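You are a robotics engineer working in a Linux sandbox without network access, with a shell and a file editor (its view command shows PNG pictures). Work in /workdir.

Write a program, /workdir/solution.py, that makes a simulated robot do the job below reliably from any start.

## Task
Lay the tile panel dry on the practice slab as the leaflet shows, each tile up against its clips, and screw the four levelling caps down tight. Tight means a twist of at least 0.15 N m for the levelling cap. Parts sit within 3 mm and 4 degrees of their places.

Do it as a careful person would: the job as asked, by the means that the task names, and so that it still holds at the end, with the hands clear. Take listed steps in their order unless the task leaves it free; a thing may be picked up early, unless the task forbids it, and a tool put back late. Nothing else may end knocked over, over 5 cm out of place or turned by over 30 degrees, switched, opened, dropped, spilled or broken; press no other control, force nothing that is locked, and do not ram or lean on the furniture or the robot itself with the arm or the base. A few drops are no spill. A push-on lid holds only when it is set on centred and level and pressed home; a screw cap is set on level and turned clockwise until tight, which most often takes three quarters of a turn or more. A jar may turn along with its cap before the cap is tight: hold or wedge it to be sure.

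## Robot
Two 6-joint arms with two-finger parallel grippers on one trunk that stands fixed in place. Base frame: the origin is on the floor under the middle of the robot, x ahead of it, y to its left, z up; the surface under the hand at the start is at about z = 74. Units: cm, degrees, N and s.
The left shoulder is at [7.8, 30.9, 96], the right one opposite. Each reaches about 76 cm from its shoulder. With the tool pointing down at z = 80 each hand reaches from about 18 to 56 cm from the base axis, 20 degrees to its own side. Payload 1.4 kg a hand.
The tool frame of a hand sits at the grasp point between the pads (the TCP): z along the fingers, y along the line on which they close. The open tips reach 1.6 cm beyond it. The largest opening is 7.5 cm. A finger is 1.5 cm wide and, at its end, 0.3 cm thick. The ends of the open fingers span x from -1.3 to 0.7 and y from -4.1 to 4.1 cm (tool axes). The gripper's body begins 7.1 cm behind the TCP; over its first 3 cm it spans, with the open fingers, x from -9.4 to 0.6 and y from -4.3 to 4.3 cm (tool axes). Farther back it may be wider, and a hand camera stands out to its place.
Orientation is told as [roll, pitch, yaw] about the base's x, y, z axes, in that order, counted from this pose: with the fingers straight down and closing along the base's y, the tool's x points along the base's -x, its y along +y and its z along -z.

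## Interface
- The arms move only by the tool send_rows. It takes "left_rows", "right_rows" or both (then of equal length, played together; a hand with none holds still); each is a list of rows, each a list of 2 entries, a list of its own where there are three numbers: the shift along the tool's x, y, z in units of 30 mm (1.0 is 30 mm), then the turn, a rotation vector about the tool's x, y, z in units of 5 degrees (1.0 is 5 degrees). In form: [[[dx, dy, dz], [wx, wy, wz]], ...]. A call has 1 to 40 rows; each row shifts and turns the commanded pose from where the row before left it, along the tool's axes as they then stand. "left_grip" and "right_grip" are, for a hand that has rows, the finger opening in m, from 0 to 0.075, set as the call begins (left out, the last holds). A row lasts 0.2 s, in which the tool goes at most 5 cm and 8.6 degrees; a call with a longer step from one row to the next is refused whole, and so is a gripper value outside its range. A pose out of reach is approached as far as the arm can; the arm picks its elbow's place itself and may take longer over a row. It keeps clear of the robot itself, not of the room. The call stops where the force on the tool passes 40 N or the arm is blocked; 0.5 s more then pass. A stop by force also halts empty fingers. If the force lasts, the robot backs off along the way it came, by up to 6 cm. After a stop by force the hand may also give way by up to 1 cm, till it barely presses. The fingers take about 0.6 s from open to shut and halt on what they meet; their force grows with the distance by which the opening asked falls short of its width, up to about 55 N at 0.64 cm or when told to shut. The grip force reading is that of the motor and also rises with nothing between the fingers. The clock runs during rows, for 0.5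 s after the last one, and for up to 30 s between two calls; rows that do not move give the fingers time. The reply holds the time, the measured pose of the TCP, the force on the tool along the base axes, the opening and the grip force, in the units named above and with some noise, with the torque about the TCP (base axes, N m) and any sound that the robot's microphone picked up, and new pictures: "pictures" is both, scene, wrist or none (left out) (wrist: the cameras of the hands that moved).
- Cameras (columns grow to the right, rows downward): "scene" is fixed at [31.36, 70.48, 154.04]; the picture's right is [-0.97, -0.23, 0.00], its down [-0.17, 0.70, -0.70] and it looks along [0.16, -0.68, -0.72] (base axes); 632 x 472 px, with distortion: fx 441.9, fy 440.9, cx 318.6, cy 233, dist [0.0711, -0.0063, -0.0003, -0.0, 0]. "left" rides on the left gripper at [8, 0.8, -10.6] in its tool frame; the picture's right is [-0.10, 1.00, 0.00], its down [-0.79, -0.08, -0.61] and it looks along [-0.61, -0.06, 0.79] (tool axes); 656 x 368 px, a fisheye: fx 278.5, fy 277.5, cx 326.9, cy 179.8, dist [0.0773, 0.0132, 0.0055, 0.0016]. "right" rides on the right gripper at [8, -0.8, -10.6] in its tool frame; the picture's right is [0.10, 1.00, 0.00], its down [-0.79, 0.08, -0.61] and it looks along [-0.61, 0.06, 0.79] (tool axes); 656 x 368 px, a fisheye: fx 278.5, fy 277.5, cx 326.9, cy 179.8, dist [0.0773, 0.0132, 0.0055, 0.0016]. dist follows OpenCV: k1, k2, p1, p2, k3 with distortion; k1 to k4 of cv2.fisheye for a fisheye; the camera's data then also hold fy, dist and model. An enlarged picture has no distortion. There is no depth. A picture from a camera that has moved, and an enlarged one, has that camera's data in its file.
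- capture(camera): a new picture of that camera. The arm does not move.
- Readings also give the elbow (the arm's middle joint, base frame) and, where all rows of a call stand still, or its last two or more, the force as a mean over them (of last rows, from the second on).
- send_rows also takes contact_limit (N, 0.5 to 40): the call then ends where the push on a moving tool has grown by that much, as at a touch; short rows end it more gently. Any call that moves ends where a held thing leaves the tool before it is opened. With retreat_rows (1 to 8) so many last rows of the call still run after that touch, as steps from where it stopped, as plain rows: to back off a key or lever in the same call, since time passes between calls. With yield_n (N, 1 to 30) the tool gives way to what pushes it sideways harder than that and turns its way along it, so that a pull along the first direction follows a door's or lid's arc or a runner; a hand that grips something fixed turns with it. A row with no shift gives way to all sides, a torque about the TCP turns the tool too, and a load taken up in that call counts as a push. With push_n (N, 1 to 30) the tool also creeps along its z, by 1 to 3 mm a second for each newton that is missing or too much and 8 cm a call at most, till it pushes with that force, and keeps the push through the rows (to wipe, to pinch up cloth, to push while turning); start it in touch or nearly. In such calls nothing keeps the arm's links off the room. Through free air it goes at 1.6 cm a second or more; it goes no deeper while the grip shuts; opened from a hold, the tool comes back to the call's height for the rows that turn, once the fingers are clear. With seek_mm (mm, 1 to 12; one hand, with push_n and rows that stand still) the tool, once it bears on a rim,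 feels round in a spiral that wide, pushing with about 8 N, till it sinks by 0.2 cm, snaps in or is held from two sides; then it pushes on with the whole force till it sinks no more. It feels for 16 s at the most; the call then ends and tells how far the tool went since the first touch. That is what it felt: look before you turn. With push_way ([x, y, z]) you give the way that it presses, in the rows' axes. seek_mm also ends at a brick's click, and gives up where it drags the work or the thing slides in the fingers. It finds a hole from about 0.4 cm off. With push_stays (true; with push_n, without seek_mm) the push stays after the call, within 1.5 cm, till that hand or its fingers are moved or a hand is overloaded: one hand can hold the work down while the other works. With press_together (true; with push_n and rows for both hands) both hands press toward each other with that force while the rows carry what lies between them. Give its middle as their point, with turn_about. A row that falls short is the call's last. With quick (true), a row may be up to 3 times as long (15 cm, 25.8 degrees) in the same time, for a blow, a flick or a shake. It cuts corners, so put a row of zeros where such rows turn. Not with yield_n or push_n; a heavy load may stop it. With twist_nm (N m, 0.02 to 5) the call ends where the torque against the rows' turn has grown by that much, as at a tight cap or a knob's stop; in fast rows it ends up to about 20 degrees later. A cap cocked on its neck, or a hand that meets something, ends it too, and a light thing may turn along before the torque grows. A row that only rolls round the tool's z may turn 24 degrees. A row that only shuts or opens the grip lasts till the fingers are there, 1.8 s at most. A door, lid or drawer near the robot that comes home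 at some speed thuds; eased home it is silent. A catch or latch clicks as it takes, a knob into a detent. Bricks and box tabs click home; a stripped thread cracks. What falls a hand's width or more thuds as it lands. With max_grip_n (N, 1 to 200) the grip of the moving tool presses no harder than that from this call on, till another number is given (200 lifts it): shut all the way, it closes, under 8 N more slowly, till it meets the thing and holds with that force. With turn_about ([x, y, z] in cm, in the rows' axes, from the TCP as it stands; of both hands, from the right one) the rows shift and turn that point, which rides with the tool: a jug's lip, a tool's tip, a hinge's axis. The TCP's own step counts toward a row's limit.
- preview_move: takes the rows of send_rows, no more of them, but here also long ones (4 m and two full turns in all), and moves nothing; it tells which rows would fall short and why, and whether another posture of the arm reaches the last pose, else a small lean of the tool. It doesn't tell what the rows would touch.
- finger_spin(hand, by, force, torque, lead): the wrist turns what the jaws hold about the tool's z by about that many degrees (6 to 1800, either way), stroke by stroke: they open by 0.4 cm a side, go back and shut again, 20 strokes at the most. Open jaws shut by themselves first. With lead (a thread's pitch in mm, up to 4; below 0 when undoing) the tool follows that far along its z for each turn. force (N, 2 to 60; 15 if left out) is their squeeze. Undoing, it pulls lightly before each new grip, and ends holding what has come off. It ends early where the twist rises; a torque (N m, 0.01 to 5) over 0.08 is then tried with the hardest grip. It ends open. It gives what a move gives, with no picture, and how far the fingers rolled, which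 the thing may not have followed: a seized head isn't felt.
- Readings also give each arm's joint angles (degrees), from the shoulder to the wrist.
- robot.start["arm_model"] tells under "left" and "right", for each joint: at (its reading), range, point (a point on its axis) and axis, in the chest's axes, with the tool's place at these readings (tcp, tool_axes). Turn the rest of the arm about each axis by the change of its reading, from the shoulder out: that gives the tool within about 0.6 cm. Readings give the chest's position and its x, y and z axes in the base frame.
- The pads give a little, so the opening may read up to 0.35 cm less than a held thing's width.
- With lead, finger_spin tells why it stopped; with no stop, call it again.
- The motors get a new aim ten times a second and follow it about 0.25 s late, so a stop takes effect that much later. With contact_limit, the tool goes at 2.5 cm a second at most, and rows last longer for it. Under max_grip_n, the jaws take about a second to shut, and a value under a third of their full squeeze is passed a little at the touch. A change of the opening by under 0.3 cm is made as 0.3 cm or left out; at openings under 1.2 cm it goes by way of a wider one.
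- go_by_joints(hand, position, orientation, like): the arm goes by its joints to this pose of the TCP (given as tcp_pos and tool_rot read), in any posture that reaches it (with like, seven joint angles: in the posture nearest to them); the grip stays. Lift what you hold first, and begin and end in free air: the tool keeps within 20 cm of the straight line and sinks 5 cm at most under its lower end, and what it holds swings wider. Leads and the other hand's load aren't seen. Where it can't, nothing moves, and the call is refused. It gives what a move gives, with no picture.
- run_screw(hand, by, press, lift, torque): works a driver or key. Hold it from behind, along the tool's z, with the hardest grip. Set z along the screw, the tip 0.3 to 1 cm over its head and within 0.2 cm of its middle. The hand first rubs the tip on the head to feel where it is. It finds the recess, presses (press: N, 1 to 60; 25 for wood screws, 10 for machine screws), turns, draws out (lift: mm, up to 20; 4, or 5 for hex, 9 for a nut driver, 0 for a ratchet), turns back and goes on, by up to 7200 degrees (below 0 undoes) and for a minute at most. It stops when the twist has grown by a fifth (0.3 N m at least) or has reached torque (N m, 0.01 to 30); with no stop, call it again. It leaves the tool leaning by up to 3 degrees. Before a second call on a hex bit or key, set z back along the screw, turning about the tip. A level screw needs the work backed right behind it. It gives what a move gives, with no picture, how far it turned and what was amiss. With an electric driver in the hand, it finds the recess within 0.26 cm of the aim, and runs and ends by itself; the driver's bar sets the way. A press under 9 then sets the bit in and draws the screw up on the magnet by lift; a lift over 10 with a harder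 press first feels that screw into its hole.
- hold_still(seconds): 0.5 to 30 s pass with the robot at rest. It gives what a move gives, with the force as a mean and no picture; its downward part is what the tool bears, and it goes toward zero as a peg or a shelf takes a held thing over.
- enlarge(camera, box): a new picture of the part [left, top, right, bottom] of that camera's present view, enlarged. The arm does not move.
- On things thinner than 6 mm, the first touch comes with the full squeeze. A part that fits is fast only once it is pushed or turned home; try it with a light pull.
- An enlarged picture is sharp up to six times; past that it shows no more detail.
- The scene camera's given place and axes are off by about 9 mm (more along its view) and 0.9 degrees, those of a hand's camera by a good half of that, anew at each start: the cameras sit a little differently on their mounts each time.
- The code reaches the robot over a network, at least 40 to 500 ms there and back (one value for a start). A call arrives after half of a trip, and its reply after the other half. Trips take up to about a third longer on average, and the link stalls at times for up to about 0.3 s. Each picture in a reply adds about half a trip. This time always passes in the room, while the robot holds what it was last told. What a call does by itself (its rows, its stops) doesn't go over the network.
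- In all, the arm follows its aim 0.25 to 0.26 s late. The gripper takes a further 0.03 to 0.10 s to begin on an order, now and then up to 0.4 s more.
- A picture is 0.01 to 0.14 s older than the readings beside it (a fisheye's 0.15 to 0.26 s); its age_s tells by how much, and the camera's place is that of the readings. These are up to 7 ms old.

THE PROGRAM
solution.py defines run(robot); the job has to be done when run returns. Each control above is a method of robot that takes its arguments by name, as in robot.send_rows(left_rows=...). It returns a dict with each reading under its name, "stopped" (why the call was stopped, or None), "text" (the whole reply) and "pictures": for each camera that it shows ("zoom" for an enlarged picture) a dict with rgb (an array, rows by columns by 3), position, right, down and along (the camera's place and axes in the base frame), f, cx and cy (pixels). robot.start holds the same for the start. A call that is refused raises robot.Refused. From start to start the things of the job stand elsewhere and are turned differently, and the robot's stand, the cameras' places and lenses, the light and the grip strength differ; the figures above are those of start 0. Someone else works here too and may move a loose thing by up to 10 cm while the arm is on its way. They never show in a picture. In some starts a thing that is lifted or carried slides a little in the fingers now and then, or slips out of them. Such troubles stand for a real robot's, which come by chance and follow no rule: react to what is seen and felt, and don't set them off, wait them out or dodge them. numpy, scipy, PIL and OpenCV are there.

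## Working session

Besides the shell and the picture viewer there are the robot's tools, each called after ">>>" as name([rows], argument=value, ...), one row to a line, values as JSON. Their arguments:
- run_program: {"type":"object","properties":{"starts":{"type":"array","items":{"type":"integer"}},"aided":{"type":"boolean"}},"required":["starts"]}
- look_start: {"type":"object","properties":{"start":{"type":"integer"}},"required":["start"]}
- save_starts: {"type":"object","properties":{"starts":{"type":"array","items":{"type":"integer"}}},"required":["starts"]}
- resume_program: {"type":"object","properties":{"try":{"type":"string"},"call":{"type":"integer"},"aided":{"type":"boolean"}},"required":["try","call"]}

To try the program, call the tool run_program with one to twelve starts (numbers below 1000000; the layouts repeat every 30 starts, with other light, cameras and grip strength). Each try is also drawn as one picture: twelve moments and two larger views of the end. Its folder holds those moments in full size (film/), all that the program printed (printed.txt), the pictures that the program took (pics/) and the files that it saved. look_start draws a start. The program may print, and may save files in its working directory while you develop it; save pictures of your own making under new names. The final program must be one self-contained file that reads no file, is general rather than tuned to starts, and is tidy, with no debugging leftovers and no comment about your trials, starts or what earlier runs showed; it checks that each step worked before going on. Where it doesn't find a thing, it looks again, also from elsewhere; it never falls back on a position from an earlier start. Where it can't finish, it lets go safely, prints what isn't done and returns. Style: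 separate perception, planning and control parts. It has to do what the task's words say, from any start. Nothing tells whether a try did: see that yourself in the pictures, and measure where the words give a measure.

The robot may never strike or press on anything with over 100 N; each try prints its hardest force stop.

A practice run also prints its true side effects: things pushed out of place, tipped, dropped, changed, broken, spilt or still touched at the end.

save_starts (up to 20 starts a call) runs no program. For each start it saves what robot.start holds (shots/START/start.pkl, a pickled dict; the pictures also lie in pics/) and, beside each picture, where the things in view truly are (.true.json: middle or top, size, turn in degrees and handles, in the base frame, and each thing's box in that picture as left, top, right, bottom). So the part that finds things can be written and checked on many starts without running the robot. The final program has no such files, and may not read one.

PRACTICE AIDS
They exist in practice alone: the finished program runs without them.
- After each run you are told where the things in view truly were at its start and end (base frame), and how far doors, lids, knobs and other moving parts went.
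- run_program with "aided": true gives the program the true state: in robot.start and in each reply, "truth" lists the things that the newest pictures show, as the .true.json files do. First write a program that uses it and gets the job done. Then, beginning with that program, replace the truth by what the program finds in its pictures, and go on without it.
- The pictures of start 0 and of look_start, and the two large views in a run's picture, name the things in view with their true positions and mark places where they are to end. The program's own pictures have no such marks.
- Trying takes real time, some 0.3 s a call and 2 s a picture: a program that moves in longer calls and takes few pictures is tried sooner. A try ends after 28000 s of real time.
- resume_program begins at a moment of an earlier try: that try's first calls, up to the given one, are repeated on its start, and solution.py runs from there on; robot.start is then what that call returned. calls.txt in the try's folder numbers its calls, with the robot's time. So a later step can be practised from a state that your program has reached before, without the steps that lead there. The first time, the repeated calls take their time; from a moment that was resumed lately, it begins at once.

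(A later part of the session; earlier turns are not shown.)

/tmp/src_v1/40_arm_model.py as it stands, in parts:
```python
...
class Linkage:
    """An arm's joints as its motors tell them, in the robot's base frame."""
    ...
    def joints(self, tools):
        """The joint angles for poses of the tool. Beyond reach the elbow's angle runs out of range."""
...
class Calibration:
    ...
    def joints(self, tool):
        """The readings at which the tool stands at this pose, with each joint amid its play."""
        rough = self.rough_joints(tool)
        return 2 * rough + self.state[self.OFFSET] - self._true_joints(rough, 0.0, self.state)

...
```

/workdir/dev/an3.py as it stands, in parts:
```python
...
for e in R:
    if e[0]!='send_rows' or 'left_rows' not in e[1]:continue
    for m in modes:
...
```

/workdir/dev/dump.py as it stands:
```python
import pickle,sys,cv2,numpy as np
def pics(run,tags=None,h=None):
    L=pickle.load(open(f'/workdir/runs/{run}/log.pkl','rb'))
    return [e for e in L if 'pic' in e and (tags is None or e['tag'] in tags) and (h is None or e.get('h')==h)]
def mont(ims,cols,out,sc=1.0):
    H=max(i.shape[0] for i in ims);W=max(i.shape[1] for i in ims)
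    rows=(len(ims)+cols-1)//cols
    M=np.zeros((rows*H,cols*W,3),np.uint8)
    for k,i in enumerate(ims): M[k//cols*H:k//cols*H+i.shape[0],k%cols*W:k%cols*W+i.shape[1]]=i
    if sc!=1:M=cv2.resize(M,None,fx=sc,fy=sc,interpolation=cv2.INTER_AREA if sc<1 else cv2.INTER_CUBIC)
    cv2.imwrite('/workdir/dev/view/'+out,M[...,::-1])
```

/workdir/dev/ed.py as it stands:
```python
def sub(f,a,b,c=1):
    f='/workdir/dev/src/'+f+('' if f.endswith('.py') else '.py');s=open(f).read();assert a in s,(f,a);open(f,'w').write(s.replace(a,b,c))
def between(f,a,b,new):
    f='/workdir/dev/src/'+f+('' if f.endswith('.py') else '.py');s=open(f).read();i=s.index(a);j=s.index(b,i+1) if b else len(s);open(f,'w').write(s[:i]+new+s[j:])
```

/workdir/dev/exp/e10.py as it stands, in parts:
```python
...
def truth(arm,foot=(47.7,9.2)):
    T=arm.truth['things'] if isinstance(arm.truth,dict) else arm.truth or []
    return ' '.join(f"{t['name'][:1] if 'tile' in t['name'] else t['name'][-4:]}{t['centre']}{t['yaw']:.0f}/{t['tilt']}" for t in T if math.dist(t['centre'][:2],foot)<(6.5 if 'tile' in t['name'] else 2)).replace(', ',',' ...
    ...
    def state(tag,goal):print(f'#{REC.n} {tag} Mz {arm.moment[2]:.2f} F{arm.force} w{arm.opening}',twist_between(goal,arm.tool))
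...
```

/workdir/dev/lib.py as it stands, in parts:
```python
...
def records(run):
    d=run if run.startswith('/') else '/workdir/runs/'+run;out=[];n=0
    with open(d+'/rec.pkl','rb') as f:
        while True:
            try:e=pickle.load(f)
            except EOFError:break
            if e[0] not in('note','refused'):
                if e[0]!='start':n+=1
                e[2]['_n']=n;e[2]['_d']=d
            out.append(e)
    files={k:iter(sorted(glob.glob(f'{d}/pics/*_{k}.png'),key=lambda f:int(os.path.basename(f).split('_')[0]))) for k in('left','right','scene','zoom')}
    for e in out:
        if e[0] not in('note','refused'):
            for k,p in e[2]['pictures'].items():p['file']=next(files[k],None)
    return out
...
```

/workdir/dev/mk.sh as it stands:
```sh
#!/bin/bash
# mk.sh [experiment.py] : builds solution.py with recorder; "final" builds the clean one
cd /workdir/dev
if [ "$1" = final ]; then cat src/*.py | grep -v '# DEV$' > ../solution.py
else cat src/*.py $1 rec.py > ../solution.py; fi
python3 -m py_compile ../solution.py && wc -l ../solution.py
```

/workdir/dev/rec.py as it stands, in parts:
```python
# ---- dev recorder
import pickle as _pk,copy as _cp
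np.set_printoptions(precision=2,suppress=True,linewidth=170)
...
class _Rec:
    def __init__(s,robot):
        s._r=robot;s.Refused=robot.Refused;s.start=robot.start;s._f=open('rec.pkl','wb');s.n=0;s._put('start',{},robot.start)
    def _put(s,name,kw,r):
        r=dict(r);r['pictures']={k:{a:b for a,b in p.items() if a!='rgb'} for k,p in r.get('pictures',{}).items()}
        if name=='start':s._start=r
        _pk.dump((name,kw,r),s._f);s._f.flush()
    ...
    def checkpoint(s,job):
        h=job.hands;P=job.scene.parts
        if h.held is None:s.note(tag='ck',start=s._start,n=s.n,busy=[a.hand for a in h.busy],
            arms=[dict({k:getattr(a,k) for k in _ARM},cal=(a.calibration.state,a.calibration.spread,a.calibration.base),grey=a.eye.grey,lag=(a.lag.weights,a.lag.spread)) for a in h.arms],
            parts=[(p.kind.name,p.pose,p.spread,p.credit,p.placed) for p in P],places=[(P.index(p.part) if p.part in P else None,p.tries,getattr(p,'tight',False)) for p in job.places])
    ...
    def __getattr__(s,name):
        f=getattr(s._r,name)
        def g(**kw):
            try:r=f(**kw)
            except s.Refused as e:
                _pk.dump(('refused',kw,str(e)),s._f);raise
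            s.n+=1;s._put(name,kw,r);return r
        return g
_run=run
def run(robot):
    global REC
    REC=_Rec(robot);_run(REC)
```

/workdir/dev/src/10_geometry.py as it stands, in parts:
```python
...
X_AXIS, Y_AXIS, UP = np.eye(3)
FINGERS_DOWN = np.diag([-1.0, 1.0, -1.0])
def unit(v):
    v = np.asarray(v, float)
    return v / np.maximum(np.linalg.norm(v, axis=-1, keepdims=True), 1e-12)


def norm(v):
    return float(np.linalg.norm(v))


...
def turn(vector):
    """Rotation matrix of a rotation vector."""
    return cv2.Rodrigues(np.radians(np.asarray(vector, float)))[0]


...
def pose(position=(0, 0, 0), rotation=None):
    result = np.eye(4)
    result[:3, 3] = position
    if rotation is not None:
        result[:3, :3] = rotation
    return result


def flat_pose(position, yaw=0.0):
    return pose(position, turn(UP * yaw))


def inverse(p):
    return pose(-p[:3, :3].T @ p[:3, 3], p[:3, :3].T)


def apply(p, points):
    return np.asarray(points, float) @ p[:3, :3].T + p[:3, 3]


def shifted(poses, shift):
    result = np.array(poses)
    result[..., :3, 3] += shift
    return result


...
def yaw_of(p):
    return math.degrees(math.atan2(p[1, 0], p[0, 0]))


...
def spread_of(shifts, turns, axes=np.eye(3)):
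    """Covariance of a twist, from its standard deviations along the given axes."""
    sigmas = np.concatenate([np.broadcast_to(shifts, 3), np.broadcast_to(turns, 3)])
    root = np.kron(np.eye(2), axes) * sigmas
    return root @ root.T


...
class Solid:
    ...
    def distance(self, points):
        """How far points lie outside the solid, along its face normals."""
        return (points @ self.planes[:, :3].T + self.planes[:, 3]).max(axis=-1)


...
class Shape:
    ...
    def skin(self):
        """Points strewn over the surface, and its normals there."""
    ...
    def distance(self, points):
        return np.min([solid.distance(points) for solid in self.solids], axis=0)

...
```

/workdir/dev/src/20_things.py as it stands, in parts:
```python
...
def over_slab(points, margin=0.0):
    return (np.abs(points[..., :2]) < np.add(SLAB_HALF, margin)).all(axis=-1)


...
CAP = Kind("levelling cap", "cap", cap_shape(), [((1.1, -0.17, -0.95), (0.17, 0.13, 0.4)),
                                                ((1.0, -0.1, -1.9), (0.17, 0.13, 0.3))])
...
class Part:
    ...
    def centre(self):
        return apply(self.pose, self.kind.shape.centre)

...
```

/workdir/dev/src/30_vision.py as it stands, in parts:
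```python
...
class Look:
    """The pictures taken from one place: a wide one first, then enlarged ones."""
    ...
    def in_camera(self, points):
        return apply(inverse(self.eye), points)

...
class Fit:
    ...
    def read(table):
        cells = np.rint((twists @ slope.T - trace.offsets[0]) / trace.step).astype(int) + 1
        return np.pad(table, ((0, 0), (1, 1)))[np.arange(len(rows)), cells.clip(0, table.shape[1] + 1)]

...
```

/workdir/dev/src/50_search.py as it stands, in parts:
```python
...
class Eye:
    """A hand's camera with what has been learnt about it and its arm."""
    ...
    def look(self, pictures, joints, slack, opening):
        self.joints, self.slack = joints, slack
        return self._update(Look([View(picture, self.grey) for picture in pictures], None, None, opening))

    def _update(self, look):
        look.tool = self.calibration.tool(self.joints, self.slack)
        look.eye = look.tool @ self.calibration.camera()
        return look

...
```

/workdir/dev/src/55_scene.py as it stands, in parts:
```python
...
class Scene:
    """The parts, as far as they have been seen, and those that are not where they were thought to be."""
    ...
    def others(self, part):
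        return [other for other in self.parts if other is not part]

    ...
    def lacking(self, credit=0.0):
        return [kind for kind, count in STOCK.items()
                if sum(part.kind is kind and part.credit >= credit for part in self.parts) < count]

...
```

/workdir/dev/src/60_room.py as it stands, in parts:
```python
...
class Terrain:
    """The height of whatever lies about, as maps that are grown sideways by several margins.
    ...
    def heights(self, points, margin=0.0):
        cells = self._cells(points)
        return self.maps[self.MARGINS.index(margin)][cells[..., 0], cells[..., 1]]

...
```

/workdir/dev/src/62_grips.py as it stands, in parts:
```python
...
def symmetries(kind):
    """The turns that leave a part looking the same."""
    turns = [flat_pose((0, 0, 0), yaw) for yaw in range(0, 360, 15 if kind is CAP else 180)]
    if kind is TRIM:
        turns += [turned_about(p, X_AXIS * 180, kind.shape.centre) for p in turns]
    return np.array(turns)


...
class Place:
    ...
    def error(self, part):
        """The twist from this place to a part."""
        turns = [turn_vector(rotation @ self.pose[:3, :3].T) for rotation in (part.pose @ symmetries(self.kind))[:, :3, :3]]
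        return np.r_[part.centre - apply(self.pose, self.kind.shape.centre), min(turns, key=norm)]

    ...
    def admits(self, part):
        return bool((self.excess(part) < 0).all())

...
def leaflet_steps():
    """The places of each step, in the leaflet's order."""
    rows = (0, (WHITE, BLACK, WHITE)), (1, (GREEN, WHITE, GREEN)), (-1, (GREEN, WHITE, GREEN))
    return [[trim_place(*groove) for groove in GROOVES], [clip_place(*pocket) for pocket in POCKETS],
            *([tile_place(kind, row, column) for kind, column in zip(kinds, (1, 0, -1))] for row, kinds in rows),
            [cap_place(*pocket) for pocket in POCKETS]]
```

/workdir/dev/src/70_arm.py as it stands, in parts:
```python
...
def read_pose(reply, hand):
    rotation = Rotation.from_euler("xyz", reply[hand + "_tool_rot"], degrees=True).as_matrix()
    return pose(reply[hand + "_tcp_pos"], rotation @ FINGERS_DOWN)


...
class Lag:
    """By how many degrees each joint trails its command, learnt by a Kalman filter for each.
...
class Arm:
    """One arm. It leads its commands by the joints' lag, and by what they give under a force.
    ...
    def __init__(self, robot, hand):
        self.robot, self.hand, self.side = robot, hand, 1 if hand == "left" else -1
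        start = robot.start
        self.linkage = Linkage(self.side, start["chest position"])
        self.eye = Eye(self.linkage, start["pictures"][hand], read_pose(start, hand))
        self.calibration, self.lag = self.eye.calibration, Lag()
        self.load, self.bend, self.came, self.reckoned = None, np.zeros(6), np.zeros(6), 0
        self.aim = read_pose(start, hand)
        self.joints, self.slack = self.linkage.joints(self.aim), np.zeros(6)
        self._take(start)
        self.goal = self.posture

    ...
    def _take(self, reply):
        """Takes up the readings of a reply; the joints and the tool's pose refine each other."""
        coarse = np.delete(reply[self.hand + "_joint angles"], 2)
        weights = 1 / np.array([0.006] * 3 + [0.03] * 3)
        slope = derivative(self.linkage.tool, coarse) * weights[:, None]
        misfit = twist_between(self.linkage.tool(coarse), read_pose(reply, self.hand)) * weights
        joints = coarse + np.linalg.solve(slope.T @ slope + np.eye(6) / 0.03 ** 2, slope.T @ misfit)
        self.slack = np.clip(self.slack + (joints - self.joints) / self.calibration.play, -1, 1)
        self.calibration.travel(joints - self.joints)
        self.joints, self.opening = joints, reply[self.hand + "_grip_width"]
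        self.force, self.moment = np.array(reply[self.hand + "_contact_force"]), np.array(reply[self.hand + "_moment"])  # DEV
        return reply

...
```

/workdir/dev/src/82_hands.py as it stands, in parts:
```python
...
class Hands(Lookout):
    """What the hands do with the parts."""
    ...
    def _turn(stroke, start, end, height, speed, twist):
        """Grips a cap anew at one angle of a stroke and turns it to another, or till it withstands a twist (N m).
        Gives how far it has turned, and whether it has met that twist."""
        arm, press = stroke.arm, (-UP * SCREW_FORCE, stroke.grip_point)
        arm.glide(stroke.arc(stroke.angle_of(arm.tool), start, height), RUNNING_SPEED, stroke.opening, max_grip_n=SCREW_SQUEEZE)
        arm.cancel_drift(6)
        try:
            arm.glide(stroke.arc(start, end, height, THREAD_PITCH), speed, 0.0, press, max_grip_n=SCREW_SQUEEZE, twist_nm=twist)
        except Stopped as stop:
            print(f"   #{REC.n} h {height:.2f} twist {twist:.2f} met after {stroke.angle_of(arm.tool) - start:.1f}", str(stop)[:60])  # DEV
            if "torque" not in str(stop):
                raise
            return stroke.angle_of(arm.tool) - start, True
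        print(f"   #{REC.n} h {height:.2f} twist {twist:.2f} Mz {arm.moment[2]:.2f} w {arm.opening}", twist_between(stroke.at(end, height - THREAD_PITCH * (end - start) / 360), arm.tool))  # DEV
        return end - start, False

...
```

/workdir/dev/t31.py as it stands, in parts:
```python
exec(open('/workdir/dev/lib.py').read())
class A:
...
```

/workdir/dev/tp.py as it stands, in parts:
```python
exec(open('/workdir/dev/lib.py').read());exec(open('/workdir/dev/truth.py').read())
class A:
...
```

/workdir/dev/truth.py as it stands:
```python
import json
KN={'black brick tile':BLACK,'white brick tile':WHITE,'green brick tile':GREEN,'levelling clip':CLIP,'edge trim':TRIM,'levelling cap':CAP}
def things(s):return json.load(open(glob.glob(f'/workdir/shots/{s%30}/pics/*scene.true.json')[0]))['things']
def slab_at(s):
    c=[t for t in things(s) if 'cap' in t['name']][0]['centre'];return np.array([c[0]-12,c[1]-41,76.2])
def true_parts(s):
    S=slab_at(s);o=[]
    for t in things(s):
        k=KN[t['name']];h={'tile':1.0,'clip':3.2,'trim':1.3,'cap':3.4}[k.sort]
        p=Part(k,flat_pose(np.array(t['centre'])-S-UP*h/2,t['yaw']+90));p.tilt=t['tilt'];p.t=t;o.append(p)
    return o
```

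```bash
cd /workdir/dev; cat > mock.py <<'EOF'
# logic test: ideal robot, fake vision, injected faults.  python3 mock.py START FAULTRATE [v]
exec(open('/workdir/dev/lib.py').read());exec(open('/workdir/dev/truth.py').read())
import random,io,traceback,collections
def desc(T):return ''
class R_:
    n=0
    def note(s,**k):pass
    def checkpoint(s,j):pass
REC=R_()
Lag.lead=lambda s,*a:np.zeros(6);Lag.learn=lambda s,*a:None
Arm.give=lambda s,*a:np.zeros(6)
PL=[p for st in leaflet_steps() for p in st]
class Mock:
    class Refused(Exception):pass
    def __init__(s,start,f):
        s.f=f;s.S=slab_at(start);s.P=true_parts(start);s.t=0;s.cnt=collections.Counter()
        while sum(p.kind is CAP for p in s.P)<4:s.P.append(Part(CAP,flat_pose((12,41-6*sum(p.kind is CAP for p in s.P),-1))))
        s.st=pickle.load(open(f'/workdir/shots/{start%30}/start.pkl','rb'))
        s.L={h:Linkage(1 if h=='left' else -1,s.st['chest position']) for h in('left','right')}
        s.T={h:read_pose(s.st,h) for h in s.L};s.w={h:7.5 for h in s.L};s.held={h:None for h in s.L}
        s.start=dict(s.st,**s.reply())
        s.start['pictures']=s.st['pictures']
    def work(s,h):return shifted(s.T[h],-s.S)
    def reply(s,stopped=None):
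        r=dict(stopped=stopped,text='',pictures={'left':None,'right':None})
        for h in s.L:
            T=s.T[h];r[h+'_tcp_pos']=T[:3,3].copy();r[h+'_tool_rot']=Rotation.from_matrix(T[:3,:3]@FINGERS_DOWN).as_euler('xyz',degrees=True)
            r[h+'_joint angles']=np.insert(s.L[h].joints(T),2,0);r[h+'_grip_width']=s.w[h];r[h+'_contact_force']=r[h+'_moment']=[0,0,0]
        return r
    def luck(s,p,name):
        x=random.random()<p*s.f;s.cnt[name]+=x;return x
    def drop(s,h,wild=False):
        p=s.held[h][0];s.held[h]=None
        for pl in PL:
            if pl.kind is p.kind and not wild:
                e=pl.error(p)
                if norm(e[:2])<1.0 and e[2]<1.6:
                    p.pose=flat_pose(pl.pose[:3,3]+(UP*max(e[2],0) if p.kind is CAP else 0)+(pl.outward*e[0]*pl.outward[0] if pl.outward is not None else 0))
                    if s.luck(.15,'misseat') and not getattr(p,'spun',0)>100:p.pose=shifted(p.pose,(.0,.5,.2))
                    return
        c=p.centre+(np.r_[np.random.randn(2)*2,0] if wild else 0)
        z=Terrain([q for q in s.P if q is not p]).heights(c[None])[0]
        p.pose=flat_pose((*c[:2],min(z,1.0)),yaw_of(p.pose))
    def send_rows(s,**k):
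        h='left' if 'left_rows' in k else 'right';rows=k[h+'_rows'];REC.n+=1;s.t+=.2*len(rows)+.9
        assert 1<=len(rows)<=40
        if s.luck(.002,'refused'):raise s.Refused('mock')
        g=k.get(h+'_grip')
        if g is not None:
            assert 0<=g<=.075;g*=100
            if s.held[h] and g>s.w[h]:s.drop(h)
            if not s.held[h]:
                s.w[h]=g;W=s.work(h);mid=apply(W,(0,0,.8))
                p=min(s.P,key=lambda p:p.distance(mid[None])[0])
                if g==0 and p.distance(mid[None])[0]<.5 and not s.luck(.08,'miss'):
                    pts=apply(inverse(W)@p.pose,p.kind.shape.skin[0]);pts=pts[(abs(pts[:,0])<1.2)&(pts[:,2]<1.4)&(pts[:,2]>-1)]
                    s.w[h]=np.ptp(pts[:,1])-.1 if len(pts) else 0;s.held[h]=(p,inverse(W)@p.pose)
        for d,w in rows:
            assert norm(d)*3<=5.0 and norm(w)*5<=8.6
            if norm(d)>.01 and s.luck(.0006,'force'):return s.reply('the force passed 40 N')
            s.T[h]=s.T[h]@pose(np.array(d)*3,turn(np.array(w)*5))
            if s.held[h]:
                p,rel=s.held[h]
                if 'twist_nm' in k and p.kind is CAP:
                    dy=-(s.T[h][:3,:3]@np.array(w)*5)[2];p.pose=shifted(p.pose,-UP*dy/360*.3);p.spun=getattr(p,'spun',0)+dy
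                    tq=(1.0-p.pose[2,3])*1200*.02
                    if tq>k['twist_nm'] and dy>0:return s.reply('the torque has grown')
                elif getattr(p,'spun',0)==0 or 'twist_nm' not in k and p.kind is not CAP:p.pose=s.work(h)@rel
                else:p.pose=s.work(h)@rel
                if 'twist_nm' not in k and s.luck(.001,'slip'):
                    s.drop(h,True);s.w[h]=0;return s.reply('the held thing left')
        if s.luck(.004,'nudge'):
            p=random.choice(s.P)
            if not over_slab(p.centre):
                q=Part(p.kind,shifted(p.pose,np.r_[np.random.randn(2)*3,0]))
                if not over_slab(q.centre,6) and (abs(q.centre[:2])<(18,50)).all() and all(o is p or o.distance(apply(q.pose,q.kind.shape.skin[0])).min()>.5 for o in s.P):p.pose=q.pose
        return s.reply()
    def go_by_joints(s,hand,position,orientation,like):
        REC.n+=1;s.t+=1.5
        if s.luck(.05,'refused2'):raise s.Refused('mock')
        s.T[hand]=pose(position,Rotation.from_euler('xyz',orientation,degrees=True).as_matrix()@FINGERS_DOWN);return s.reply()
def fs(e,*a):
    e.calibration.state[:]=0;e.calibration.base=pose(-M.S);e.knows_slab=not M.luck(.2,'noslab')
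Eye.find_slab=fs;Eye.learn_from_slab=lambda e,*a:not M.luck(.03,'unanch');Eye.learn_from_fingers=lambda e,l:True;Eye.last=None
Eye.look=lambda e,p,j,sl,o:(setattr(e,'joints',j),setattr(e,'slack',sl),e._update(Look([],None,None,o)))[-1]
Arm.enlarge=lambda *a:None
def inview(p,look):
    c=look.in_camera(p.centre);return norm(c)<45 and unit(c)[2]>.65
def update(sc,look):
    for p in list(sc.parts):
        if not p.placed and inview(p,look):
            q=min((q for q in M.P if q.kind is p.kind),key=lambda q:norm(q.centre-p.centre))
            if norm(q.centre-p.centre)<1:p.pose=q.pose.copy()
            else:sc.parts=sc.others(p)
    for q in M.P:
        if q.kind in sc.lacking() and inview(q,look) and not any(p.kind is q.kind and norm(p.centre-q.centre)<1.7 for p in sc.parts):
            sc.parts.append(Part(q.kind,q.pose.copy(),spread_of(.05,.5),.9))
Scene.update=update
def refine(sc,p,guess,looks):
    q=min((q for q in M.P if q.kind is p.kind),key=lambda q:norm(q.pose[:3,3]-guess[:3,3]))
    if norm(q.centre-apply(guess,p.kind.shape.centre))>1.5:return []
    p.pose,p.spread=q.pose.copy(),spread_of(.03,.2);return [.9]*len(looks)
Scene.refine=refine
def find_in_hand(kind,guess,look,others):
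    for h in M.held:
        if M.held[h]:
            p=M.held[h][0];return min(p.pose@symmetries(kind),key=lambda T:norm(T-guess)),False
    return None,False
_push=Hands.push
def push(h,pu,d):
    _push(h,pu,d);c=apply(pu.tool,(0,0,1))+pu.direction*3
    p=min(M.P,key=lambda p:norm(p.centre-c))
    if not M.luck(.2,'badpush'):p.pose=shifted(p.pose,pu.direction*d)
Hands.push=push
_screw=Hands.screw
def screw(h,st,ht):
    r=_screw(h,st,ht)
    if M.luck(.2,'drag'):
        p=min((p for p in M.P if p.kind.sort=='tile' and abs(p.centre[0])>3),key=lambda p:norm(p.centre-st.foot));p.pose=shifted(p.pose,X_AXIS*np.sign(p.centre[0])*.4)
    return r
Hands.screw=screw
st=int(sys.argv[1]);random.seed(st);np.random.seed(st);M=Mock(st,float(sys.argv[2]));t0=time.time();buf=io.StringIO()
try:
    with contextlib.redirect_stdout(sys.stdout if len(sys.argv)>3 else buf):run(M)
except Exception:traceback.print_exc()
open(f'/tmp/mock{st}.txt','w').write(buf.getvalue())
bad=[pl.name for pl in PL if not any(q.kind is pl.kind and pl.admits(q) for q in M.P)]
print(st,'calls',REC.n,'robot s %.0f cpu %.0f'%(M.t,time.time()-t0),dict(+M.cnt),'BAD',bad,'caps',[round((1-p.pose[2,3])*24,2) for p in M.P if p.kind is CAP],buf.getvalue()[-200:].split('\n')[-2:])
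EOF
export OMP_NUM_THREADS=1 OPENBLAS_NUM_THREADS=1; (timeout 500 python3 mock.py 0 0 & timeout 500 python3 mock.py 1 1; wait)
```

```text
0 calls 754 robot s 1937 cpu 37 {} BAD [] caps [np.float64(-0.2), np.float64(-0.19), np.float64(-0.18), np.float64(-0.17)] ['The panel is laid and its caps are tight.', '']
1 calls 983 robot s 2449 cpu 41 {'refused': 1, 'force': 1, 'nudge': 4, 'noslab': 2, 'unanch': 2, 'refused2': 7, 'miss': 5, 'slip': 1, 'misseat': 26, 'badpush': 1} BAD [] caps [np.float64(-0.21), np.float64(0.0), np.float64(-7.41), np.float64(-0.23)] ['The panel is laid and its caps are tight.', '']
```

```bash
cd /workdir/dev; export OMP_NUM_THREADS=1 OPENBLAS_NUM_THREADS=1; (for s in 2 4 6 8 12; do timeout 280 python3 mock.py $s 2.5; done & for s in 3 5 7 9 14; do timeout 280 python3 mock.py $s 1.5; done; wait) 2>&1 | sed 's/np.float64//g'
```

```text
2 calls 30 robot s 64 cpu 1 {'noslab': 4} BAD ['the edge trim at y = 16', 'the edge trim at y = -16', 'the clip at x = 3, y = 5', 'the clip at x = 3, y = -5', 'the clip at x = -3, y = 5', 'the clip at x = -3, y = -5', 'the white tile in the middle row at y = 10', 'the black tile in the middle row at y = 0', 'the white tile in the middle row at y = -10', 'the green tile in the far row at y = 10', 'the white tile in the far row at y = 0', 'the green tile in the far row at y = -10', 'the green tile in the near row at y = 10', 'the white tile in the near row at y = 0', 'the green tile in the near row at y = -10', 'the cap at x = 3, y = 5', 'the cap at x = 3, y = -5', 'the cap at x = -3, y = 5', 'the cap at x = -3, y = -5'] caps [(48.0), (48.0), (48.0), (48.0)] ['row at y = -10 is not in place; the cap at x = 3, y = 5 is not in place; the cap at x = 3, y = -5 is not in place; the cap at x = -3, y = 5 is not in place; the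 cap at x = -3, y = -5 is not in place.', '']
3 calls 1239 robot s 3077 cpu 47 {'refused': 4, 'force': 5, 'nudge': 2, 'unanch': 10, 'refused2': 11, 'miss': 12, 'slip': 2, 'misseat': 27, 'badpush': 2, 'drag': 1} BAD [] caps [(-0.32), (-7.28), (0.0), (-7.63)] ['The panel is laid and its caps are tight.', '']
4 calls 2183 robot s 5141 cpu 68 {'refused': 13, 'force': 14, 'nudge': 23, 'noslab': 2, 'unanch': 33, 'refused2': 29, 'miss': 34, 'slip': 4, 'misseat': 56, 'badpush': 12, 'drag': 5} BAD ['the cap at x = 3, y = 5'] caps [(-0.26), (-0.28), (-0.38), (24.0)] ['Not done: the cap at x = 3, y = 5 is not tight; the cap at x = 3, y = -5 is not tight.', '']
5 calls 434 robot s 867 cpu 29 {'force': 3, 'nudge': 4, 'noslab': 1, 'unanch': 8, 'refused2': 1, 'miss': 2, 'slip': 2, 'misseat': 2, 'badpush': 1} BAD ['the green tile in the far row at y = 10', 'the green tile in the far row at y = -10', 'the green tile in the near row at y = 10', 'the white tile in the near row at y = 0', 'the green tile in the near row at y = -10', 'the cap at x = 3, y = 5', 'the cap at x = 3, y = -5', 'the cap at x = -3, y = 5', 'the cap at x = -3, y = -5'] caps [(48.0), (48.0), (48.0), (48.0)] ['row at y = -10 is not in place; the cap at x = 3, y = 5 is not in place; the cap at x = 3, y = -5 is not in place; the cap at x = -3, y = 5 is not in place; the cap at x = -3, y = -5 is not in place.', '']
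6 calls 782 robot s 1634 cpu 31 {'refused': 4, 'force': 12, 'refused2': 8, 'nudge': 4, 'noslab': 3, 'unanch': 19, 'miss': 1, 'slip': 4, 'misseat': 2} BAD ['the clip at x = -3, y = -5', 'the white tile in the middle row at y = 10', 'the black tile in the middle row at y = 0', 'the white tile in the middle row at y = -10', 'the green tile in the far row at y = 10', 'the white tile in the far row at y = 0', 'the green tile in the far row at y = -10', 'the green tile in the near row at y = 10', 'the white tile in the near row at y = 0', 'the green tile in the near row at y = -10', 'the cap at x = 3, y = 5', 'the cap at x = 3, y = -5', 'the cap at x = -3, y = 5', 'the cap at x = -3, y = -5'] caps [(48.0), (48.0), (48.0), (48.0)] ['row at y = -10 is not in place; the cap at x = 3, y = 5 is not in place; the cap at x = 3, y = -5 is not in place; the cap at x = -3, y = 5 is not in place; the cap at x = -3, y = -5 is not in place.', '']
7 calls 421 robot s 843 cpu 32 {'refused': 2, 'force': 1, 'nudge': 1, 'unanch': 5, 'refused2': 3, 'miss': 2, 'misseat': 2, 'badpush': 1} BAD ['the green tile in the far row at y = 10', 'the green tile in the far row at y = -10', 'the green tile in the near row at y = 10', 'the white tile in the near row at y = 0', 'the green tile in the near row at y = -10', 'the cap at x = 3, y = 5', 'the cap at x = 3, y = -5', 'the cap at x = -3, y = 5', 'the cap at x = -3, y = -5'] caps [(48.0), (48.0), (48.0), (48.0)] ['row at y = -10 is not in place; the cap at x = 3, y = 5 is not in place; the cap at x = 3, y = -5 is not in place; the cap at x = -3, y = 5 is not in place; the cap at x = -3, y = -5 is not in place.', '']
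8 calls 496 robot s 1012 cpu 35 {'refused': 1, 'force': 4, 'nudge': 5, 'noslab': 2, 'unanch': 7, 'refused2': 5, 'miss': 2, 'slip': 7, 'badpush': 1} BAD ['the green tile in the far row at y = -10', 'the green tile in the near row at y = 10', 'the white tile in the near row at y = 0', 'the green tile in the near row at y = -10', 'the cap at x = 3, y = 5', 'the cap at x = 3, y = -5', 'the cap at x = -3, y = 5', 'the cap at x = -3, y = -5'] caps [(48.0), (48.0), (48.0), (48.0)] ['row at y = -10 is not in place; the cap at x = 3, y = 5 is not in place; the cap at x = 3, y = -5 is not in place; the cap at x = -3, y = 5 is not in place; the cap at x = -3, y = -5 is not in place.', '']
9 calls 1103 robot s 2795 cpu 45 {'refused': 1, 'force': 4, 'nudge': 8, 'noslab': 1, 'unanch': 8, 'refused2': 10, 'miss': 17, 'misseat': 20, 'badpush': 4, 'drag': 1} BAD [] caps [(0.0), (-0.31), (0.0), (-0.26)] ['The panel is laid and its caps are tight.', '']
12 calls 524 robot s 1017 cpu 36 {'refused': 1, 'force': 1, 'nudge': 5, 'noslab': 1, 'unanch': 12, 'refused2': 4, 'miss': 5, 'slip': 2, 'misseat': 7} BAD ['the green tile in the far row at y = 10', 'the white tile in the far row at y = 0', 'the green tile in the near row at y = 10', 'the white tile in the near row at y = 0', 'the green tile in the near row at y = -10', 'the cap at x = 3, y = 5', 'the cap at x = 3, y = -5', 'the cap at x = -3, y = 5', 'the cap at x = -3, y = -5'] caps [(48.0), (48.0), (48.0), (48.0)] ['row at y = -10 is not in place; the cap at x = 3, y = 5 is not in place; the cap at x = 3, y = -5 is not in place; the cap at x = -3, y = 5 is not in place; the cap at x = -3, y = -5 is not in place.', '']
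14 calls 552 robot s 1089 cpu 33 {'refused': 2, 'force': 2, 'nudge': 11, 'noslab': 3, 'unanch': 7, 'refused2': 2, 'miss': 3, 'slip': 2, 'misseat': 4} BAD ['the white tile in the near row at y = 0', 'the cap at x = 3, y = 5', 'the cap at x = 3, y = -5', 'the cap at x = -3, y = 5', 'the cap at x = -3, y = -5'] caps [(48.0), (48.0), (48.0), (48.0)] ['r row at y = 0 is not in place; the cap at x = 3, y = 5 is not in place; the cap at x = 3, y = -5 is not in place; the cap at x = -3, y = 5 is not in place; the cap at x = -3, y = -5 is not in place.', '']
```

```bash
grep -n "tighten\|STOPPED\|loosen\|NOT SEATED\|looking\|no p" /tmp/mock1.txt | cut -c1-150; grep -A45 "tighten" /tmp/mock0.txt | head -60 | cut -c1-170
```

```text
44:#108 NOT SEATED the edge trim at y = -16 False
88:#165 NOT SEATED the clip at x = 3, y = -5 False
102:#183 NOT SEATED the clip at x = 3, y = -5 False
188:#298 NOT SEATED the white tile in the middle row at y = -10 False
204:#317 NOT SEATED the white tile in the middle row at y = -10 False
213:#329 STOPPED in serve: the held thing left
214:#332 looking for white tile [ -0.01 -10.59   3.43]
281:#430 NOT SEATED the green tile in the far row at y = 10 False
418:#641 tighten the cap at x = -3, y = 5: left 180  cost 1.0 h 1.15
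434:#689 tighten the cap at x = -3, y = -5: right 180  cost 1.1 h 1.15
452:#740 tighten the cap at x = 3, y = 5: left 130  cost 1.5 h 1.15
456:#754 STOPPED in tighten: the force passed 40 N
457:#757 tighten the cap at x = 3, y = -5: right 120  cost 1.7 h 1.15
474:#804 STOPPED in tighten: refused: mock
511:#849 tighten the cap at x = 3, y = 5: left 130  cost 1.5 h 1.15
530:#901 tighten the cap at x = 3, y = -5: right 120  cost 1.7 h 1.15
#503 tighten the cap at x = -3, y = 5: left 140  cost 1.6 h 1.15
   #510 h 1.15 twist 0.08 Mz 0.00 w 2.5252787659415508 [ 0.    0.01 -0.   -0.01  0.01  0.  ]
   #513 h 1.03 twist 0.08 Mz 0.00 w 2.52527876594155 [ 0.    0.01 -0.   -0.01  0.01  0.  ]
   #515 h 0.91 twist 0.08 Mz 0.00 w 2.5252787659415508 [ 0.    0.01 -0.   -0.01  0.01  0.  ]
   #517 h 0.80 twist 0.08 Mz 0.00 w 2.52527876594155 [ 0.    0.01 -0.   -0.01  0.01  0.  ]
   #520 h 0.68 twist 0.08 Mz 0.00 w 2.5252787659415508 [ 0.    0.01 -0.   -0.01  0.01  0.  ]
   #522 h 0.56 twist 0.08 Mz 0.00 w 2.5252787659415508 [ 0.    0.01 -0.   -0.01  0.01  0.  ]
   #524 h 0.45 twist 0.08 Mz 0.00 w 2.5252787659415503 [ 0.    0.01 -0.   -0.01  0.01  0.  ]
   #527 h 0.33 twist 0.08 Mz 0.00 w 2.5252787659415508 [ 0.    0.01 -0.   -0.01  0.01  0.  ]
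   #529 h 0.21 twist 0.08 Mz 0.00 w 2.5252787659415508 [ 0.    0.01 -0.   -0.01  0.01  0.  ]
   #532 h 0.10 twist 0.08 met after 125.3 the torque has grown
   #535 h -0.01 twist 0.21 met after 10.5 the torque has grown
   #538 h -0.01 twist 0.21 met after 10.5 the torque has grown
   #541 h -0.01 twist 0.21 met after 10.5 the torque has grown
   #544 h -0.01 twist 0.21 met after 10.5 the torque has grown
   #547 h -0.01 twist 0.21 met after 10.5 the torque has grown
   #550 h -0.01 twist 0.21 met after 10.5 the torque has grown
   #555 inspect None [0.9] [0.   0.   0.01 0.   0.   0.  ] sd [0.03 0.03 0.03 0.2  0.2  0.2 ] True True
#555 tighten the cap at x = -3, y = -5: right 150  cost 1.5 h 1.14
   #562 h 1.14 twist 0.08 Mz 0.00 w 2.526471987561243 [-0.    0.01 -0.   -0.01 -0.    0.  ]
   #565 h 1.02 twist 0.08 Mz 0.00 w 2.5264192956424396 [-0.    0.01 -0.   -0.01 -0.    0.  ]
   #567 h 0.89 twist 0.08 Mz 0.00 w 2.5264192956424396 [-0.    0.01 -0.   -0.01 -0.    0.  ]
   #569 h 0.77 twist 0.08 Mz 0.00 w 2.52641929564244 [-0.    0.01 -0.   -0.01 -0.    0.  ]
   #572 h 0.64 twist 0.08 Mz 0.00 w 2.5264192956424405 [-0.    0.01 -0.   -0.01 -0.    0.  ]
   #574 h 0.52 twist 0.08 Mz 0.00 w 2.526419295642443 [-0.    0.01 -0.   -0.01 -0.    0.  ]
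   #576 h 0.39 twist 0.08 Mz 0.00 w 2.526419295642444 [-0.    0.01 -0.   -0.01 -0.    0.  ]
   #579 h 0.27 twist 0.08 Mz 0.00 w 2.5264192956424405 [-0.    0.01 -0.   -0.01 -0.    0.  ]
   #581 h 0.14 twist 0.08 Mz 0.00 w 2.526419295642443 [-0.    0.01 -0.   -0.01 -0.    0.  ]
   #584 h 0.02 twist 0.08 met after 30.0 the torque has grown
   #587 h -0.01 twist 0.21 met after 11.3 the torque has grown
   #590 h -0.01 twist 0.21 met after 10.5 the torque has grown
   #593 h -0.01 twist 0.21 met after 10.5 the torque has grown
   #596 h -0.01 twist 0.21 met after 10.5 the torque has grown
   #599 h -0.01 twist 0.21 met after 10.5 the torque has grown
   #602 h -0.01 twist 0.21 met after 10.5 the torque has grown
   #607 inspect None [0.9] [0.   0.   0.01 0.   0.   0.  ] sd [0.03 0.03 0.03 0.2  0.2  0.2 ] True True
#607 tighten the cap at x = 3, y = 5: left 110  cost 2.0 h 1.14
   #614 h 1.14 twist 0.08 Mz 0.00 w 2.5343243079334763 [ 0.    0.01 -0.   -0.    0.01 -0.  ]
   #617 h 1.05 twist 0.08 Mz 0.00 w 2.5343243079334763 [ 0.    0.01 -0.   -0.    0.01 -0.  ]
   #619 h 0.96 twist 0.08 Mz 0.00 w 2.5343243079334745 [ 0.    0.01 -0.   -0.    0.01 -0.  ]
   #621 h 0.87 twist 0.08 Mz 0.00 w 2.5343243079334723 [ 0.    0.01 -0.   -0.    0.01 -0.  ]
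   #624 h 0.78 twist 0.08 Mz 0.00 w 2.5343243079334763 [ 0.    0.01 -0.   -0.    0.01 -0.  ]
   #626 h 0.69 twist 0.08 Mz 0.00 w 2.5343243079334754 [ 0.    0.01 -0.   -0.    0.01 -0.  ]
   #628 h 0.59 twist 0.08 Mz 0.00 w 2.534324307933474 [ 0.    0.01 -0.   -0.    0.01 -0.  ]
   #631 h 0.50 twist 0.08 Mz 0.00 w 2.534324307933476 [ 0.    0.01 -0.   -0.    0.01 -0.  ]
   #633 h 0.41 twist 0.08 Mz 0.00 w 2.5343243079334754 [ 0.    0.01 -0.   -0.    0.01 -0.  ]
   #635 h 0.32 twist 0.08 Mz 0.00 w 2.534324307933473 [ 0.    0.01 -0.   -0.    0.01 -0.  ]
   #638 h 0.23 twist 0.08 Mz 0.00 w 2.5343243079334763 [ 0.    0.01 -0.   -0.    0.01 -0.  ]
   #640 h 0.14 twist 0.08 Mz 0.00 w 2.5343243079334745 [ 0.    0.01 -0.   -0.    0.01 -0.  ]
   #643 h 0.04 twist 0.08 met after 58.7 the torque has grown
   #646 h -0.00 twist 0.21 met after 10.5 the torque has grown
   #649 h -0.00 twist 0.21 met after 10.5 the torque has grown
   #652 h -0.00 twist 0.21 met after 10.5 the torque has grown
   #655 h -0.00 twist 0.21 met after 10.5 the torque has grown
   #658 h -0.00 twist 0.21 met after 10.5 the torque has grown
   #661 h -0.00 twist 0.21 met after 10.5 the torque has grown
   #666 inspect None [0.9] [0.   0.   0.01 0.   0.   0.  ] sd [0.03 0.03 0.03 0.2  0.2  0.2 ] True True
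#666 tighten the cap at x = 3, y = -5: right 110  cost 1.9 h 1.14
   #673 h 1.14 twist 0.08 Mz 0.00 w 2.520126900822824 [-0.    0.01 -0.   -0.01  0.   -0.  ]
   #676 h 1.05 twist 0.08 Mz 0.00 w 2.5201781736221425 [-0.    0.01 -0.   -0.01  0.   -0.  ]
```

```bash
for s in 5 6 7 8 12 14; do echo == $s; grep -v "level\|slide\|hover\|   at \|grip True\|seen" /tmp/mock$s.txt | tail -32 | cut -c1-150 | head -31| awk '{k=$0; gsub(/#[0-9]+/,"",k); if(!(k in s)){print; s[k]=1}}'; done
```

```text
== 5
#403 NOT SEATED the green tile in the far row at y = 10 False
#403 no pick for the green tile in the far row at y = 10 [ 3.55 10.16  0.5 ] 0.0
   #406 inspect -80 [0.9] [-1.76 -0.2   0.    0.    0.   -0.43] sd [0.03 0.03 0.03 0.2  0.2  0.2 ] False True
#408 review the edge trim at y = 16
   #410 inspect -80 [0.9] [0. 0. 0. 0. 0. 0.] sd [0.03 0.03 0.03 0.2  0.2  0.2 ] True True
   #412 inspect 0 [0.9 0.9] [0. 0. 0. 0. 0. 0.] sd [0.03 0.03 0.03 0.2  0.2  0.2 ] True True
#412 review the white tile in the middle row at y = 10
   #427 inspect 0 not anchored
   #429 inspect -45 not anchored
   #431 inspect 40 [0.9 0.9] [0. 0. 0. 0. 0. 0.] sd [0.03 0.03 0.03 0.2  0.2  0.2 ] True True
== 6
   #277 inspect None [0.9] [0. 0. 0. 0. 0. 0.] sd [0.03 0.03 0.03 0.2  0.2  0.2 ] True True
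#280 the clip at x = 3, y = -5: right  cost 0.4 lean 0
   width 1.3600479720571887 1.46
  #286 put True  0.0 [-1. -1.  0.]
#297 the clip at x = -3, y = -5: right  cost 0.0 lean 0
   width 0.19012115215165135 0.29
   refused
#306 STOPPED in serve: the held thing left
#344 STOPPED in serve: the force passed 40 N
#371 STOPPED in serve: refused: mock
#387 review the clip at x = 3, y = -5
   #389 inspect -80 [0.9] [0. 0. 0. 0. 0. 0.] sd [0.03 0.03 0.03 0.2  0.2  0.2 ] True True
#608 no part for the clip at x = -3, y = -5
== 7
#393 no pick for the green tile in the far row at y = 10 [ 5.86 10.86  0.7 ] 0.0
   #395 inspect -80 [0.9] [0.55 0.5  0.2  0.   0.   0.  ] sd [0.03 0.03 0.03 0.2  0.2  0.2 ] False True
#395 NOT SEATED the green tile in the far row at y = 10 False
#399 review the edge trim at y = 16
   #401 inspect -80 [0.9] [0. 0. 0. 0. 0. 0.] sd [0.03 0.03 0.03 0.2  0.2  0.2 ] True True
   #403 inspect 0 [0.9 0.9] [0. 0. 0. 0. 0. 0.] sd [0.03 0.03 0.03 0.2  0.2  0.2 ] True True
#403 review the white tile in the middle row at y = 10
== 8
   #461 inspect -80 [0.9] [0. 0. 0. 0. 0. 0.] sd [0.03 0.03 0.03 0.2  0.2  0.2 ] True True
   #463 inspect 0 [0.9 0.9] [0. 0. 0. 0. 0. 0.] sd [0.03 0.03 0.03 0.2  0.2  0.2 ] True True
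#463 review the white tile in the middle row at y = -10
#465 looking for green tile [  8.75 -11.8    0.5 ]
#467 no pick for the green tile in the far row at y = -10 [  8.75 -11.8    0.5 ] 0.0
   refused
#474 review the edge trim at y = -16
== 12
#499 review the black tile in the middle row at y = 0
   #501 inspect -80 [0.9] [0. 0. 0. 0. 0. 0.] sd [0.03 0.03 0.03 0.2  0.2  0.2 ] True True
#501 no pick for the white tile in the far row at y = 0 [5.97 0.5  0.7 ] 0.0
   #503 inspect -80 [0.9] [0.66 0.5  0.2  0.   0.   0.  ] sd [0.03 0.03 0.03 0.2  0.2  0.2 ] False True
#503 NOT SEATED the white tile in the far row at y = 0 False
   refused
== 14
#526 review the black tile in the middle row at y = 0
   #528 inspect -80 [0.9] [0. 0. 0. 0. 0. 0.] sd [0.03 0.03 0.03 0.2  0.2  0.2 ] True True
#528 no pick for the white tile in the near row at y = 0 [-4.45  1.32  0.5 ] 0.0
   #530 inspect -80 not anchored
   #532 inspect 0 [0.9] [ 0.86  1.32  0.    0.    0.   -0.02] sd [0.03 0.03 0.03 0.2  0.2  0.2 ] False True
#532 NOT SEATED the white tile in the near row at y = 0 False
   #534 inspect -80 [0.9] [ 0.86  1.32  0.    0.    0.   -0.02] sd [0.03 0.03 0.03 0.2  0.2  0.2 ] False True
```

```bash
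ps aux | grep -i monitor | head -3; awk '{print $1,$2,$3,$4,$5,$6}' /tmp/monitor.log | awk 'NR%6==0' | head -40; cat /sys/fs/cgroup/memory.max /sys/fs/cgroup/cpu.max 2>/dev/null; ls /workdir/runs/012_start0 | head; du -sh /workdir/runs/012_start0; df -h /workdir | tail -1
```

```text
agent     6388  0.0  0.0   4148  2692 ?        R    00:35   0:00 grep -i monitor
00:01:06 400 4/0.0 3/0.0 110/0.9 
00:07:06 386 4/0.0 3/0.0 110/0.5 
00:13:06 322    
00:19:06 401    
00:25:07 351    
00:31:07 521    
calls.txt
film
film.png
pics
printed.txt
rec.pkl
solution.py
43M	/workdir/runs/012_start0
/dev/vda        252G  2.8G   79G   4% /
```

```bash
cd /workdir/dev; python3 - <<'EOF'
from ed import *
s=open('rec.py').read()
s=s.replace("import pickle as _pk,copy as _cp","import pickle as _pk,copy as _cp,time as _tm,os as _os,datetime as _dt\n_T0=_dt.datetime.now();_LIMIT=100*60\ndef _real():return (_dt.datetime.now()-_T0).total_seconds()\nclass _Enough(BaseException):pass")
s=s.replace("        def g(**kw):\n            try:r=f(**kw)","        def g(**kw):\n            if _real()>_LIMIT:raise _Enough()\n            try:r=f(**kw)")
s=s.replace("s.n+=1;s._put(name,kw,r);return r","s.n+=1;s.t=r.get('time',s.t);s._put(name,kw,r);return r")
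s=s.replace("s.n=0;s._put('start'","s.n=0;s.t=0;s._put('start'")
s=s.replace("        h=job.hands;P=job.scene.parts\n","        h=job.hands;P=job.scene.parts;print(f'-- #{s.n} t {s.t:.0f} real {_real():.0f} cpu {_tm.process_time():.0f}')\n")
s=s.replace("REC=_Rec(robot);_run(REC)","REC=_Rec(robot)\n    import sys;out=sys.stdout;sys.stdout=open('log.txt','w',buffering=1)\n    try:_run(REC)\n    except _Enough:print('TIME LIMIT')\n    finally:\n        print(f'END #{REC.n} t {REC.t:.0f} real {_real():.0f} cpu {_tm.process_time():.0f}');sys.stdout=out;print(''.join(open('log.txt').readlines()[-2:])[-260:])")
open('rec.py','w').write(s)
EOF
./mk.sh; tail -22 ../solution.py; cat /tmp/bash_jobs*/*/cmd 2>/dev/null | grep -i monitor | head; cat /workdir/runs/015_start24/printed.txt | tail -5; ls /workdir/runs/015_start24
```

```text
2684 ../solution.py
            a.calibration.state,a.calibration.spread,a.calibration.base=d['cal'];a.eye.grey=d['grey'];a.eye.knows_slab=True;a.lag.weights,a.lag.spread=d['lag']
        h.busy=[a for a in h.arms if a.hand in ck['busy']];job.scene.parts=P=[Part(K[p[0]],*p[1:]) for p in ck['parts']]
        for p,(i,t,tight) in zip(job.places,ck['places']):p.part=None if i is None else P[i];p.tries=t;p.tight=tight
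        return job
    def __getattr__(s,name):
        f=getattr(s._r,name)
        def g(**kw):
            if _real()>_LIMIT:raise _Enough()
            try:r=f(**kw)
            except s.Refused as e:
                _pk.dump(('refused',kw,str(e)),s._f);raise
            s.n+=1;s.t=r.get('time',s.t);s._put(name,kw,r);return r
        return g
_run=run
def run(robot):
    global REC
    REC=_Rec(robot)
    import sys;out=sys.stdout;sys.stdout=open('log.txt','w',buffering=1)
    try:_run(REC)
    except _Enough:print('TIME LIMIT')
    finally:
        print(f'END #{REC.n} t {REC.t:.0f} real {_real():.0f} cpu {_tm.process_time():.0f}');sys.stdout=out;print(''.join(open('log.txt').readlines()[-2:])[-260:])
       b[44.9,4.1,76.7]90/0 w[50.6,3.9,76.7]-93/0 g[50.7,14.2,76.7]-91/0 w[45.1,14.5,76.7]-90/0 clip[47.7,9.2,77.5]86/0  cap[47.7,9.2,78.9]-122/0
   #110 inspect None True 0.86 [-0.04 -0.01  0.28 -0.07  0.02  0.08] sd [0.04 0.02 0.11 0.35 0.51 2.41] None
   #113 inspect -80 True 0.81 [ 0.02  0.06  0.37 -0.53 -0.08  0.68] sd [0.01 0.04 0.1  0.58 0.35 4.16] None
   #116 inspect 0 True 0.88 [-0.02  0.05  0.21 -0.31 -0.11  0.91] sd [0.03 0.01 0.05 0.3  0.33 3.97] True
b[45.0,4.0,76.7]91/0 w[50.6,3.9,76.7]-93/0 g[50.6,14.2,76.7]-90/0 w[45.0,14.5,76.7]-89/0 clip[47.7,9.2,77.5]87/0  cap[47.7,9.2,78.9]-121/0
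calls.txt
film
film.png
pics
printed.txt
rec.pkl
solution.py
```

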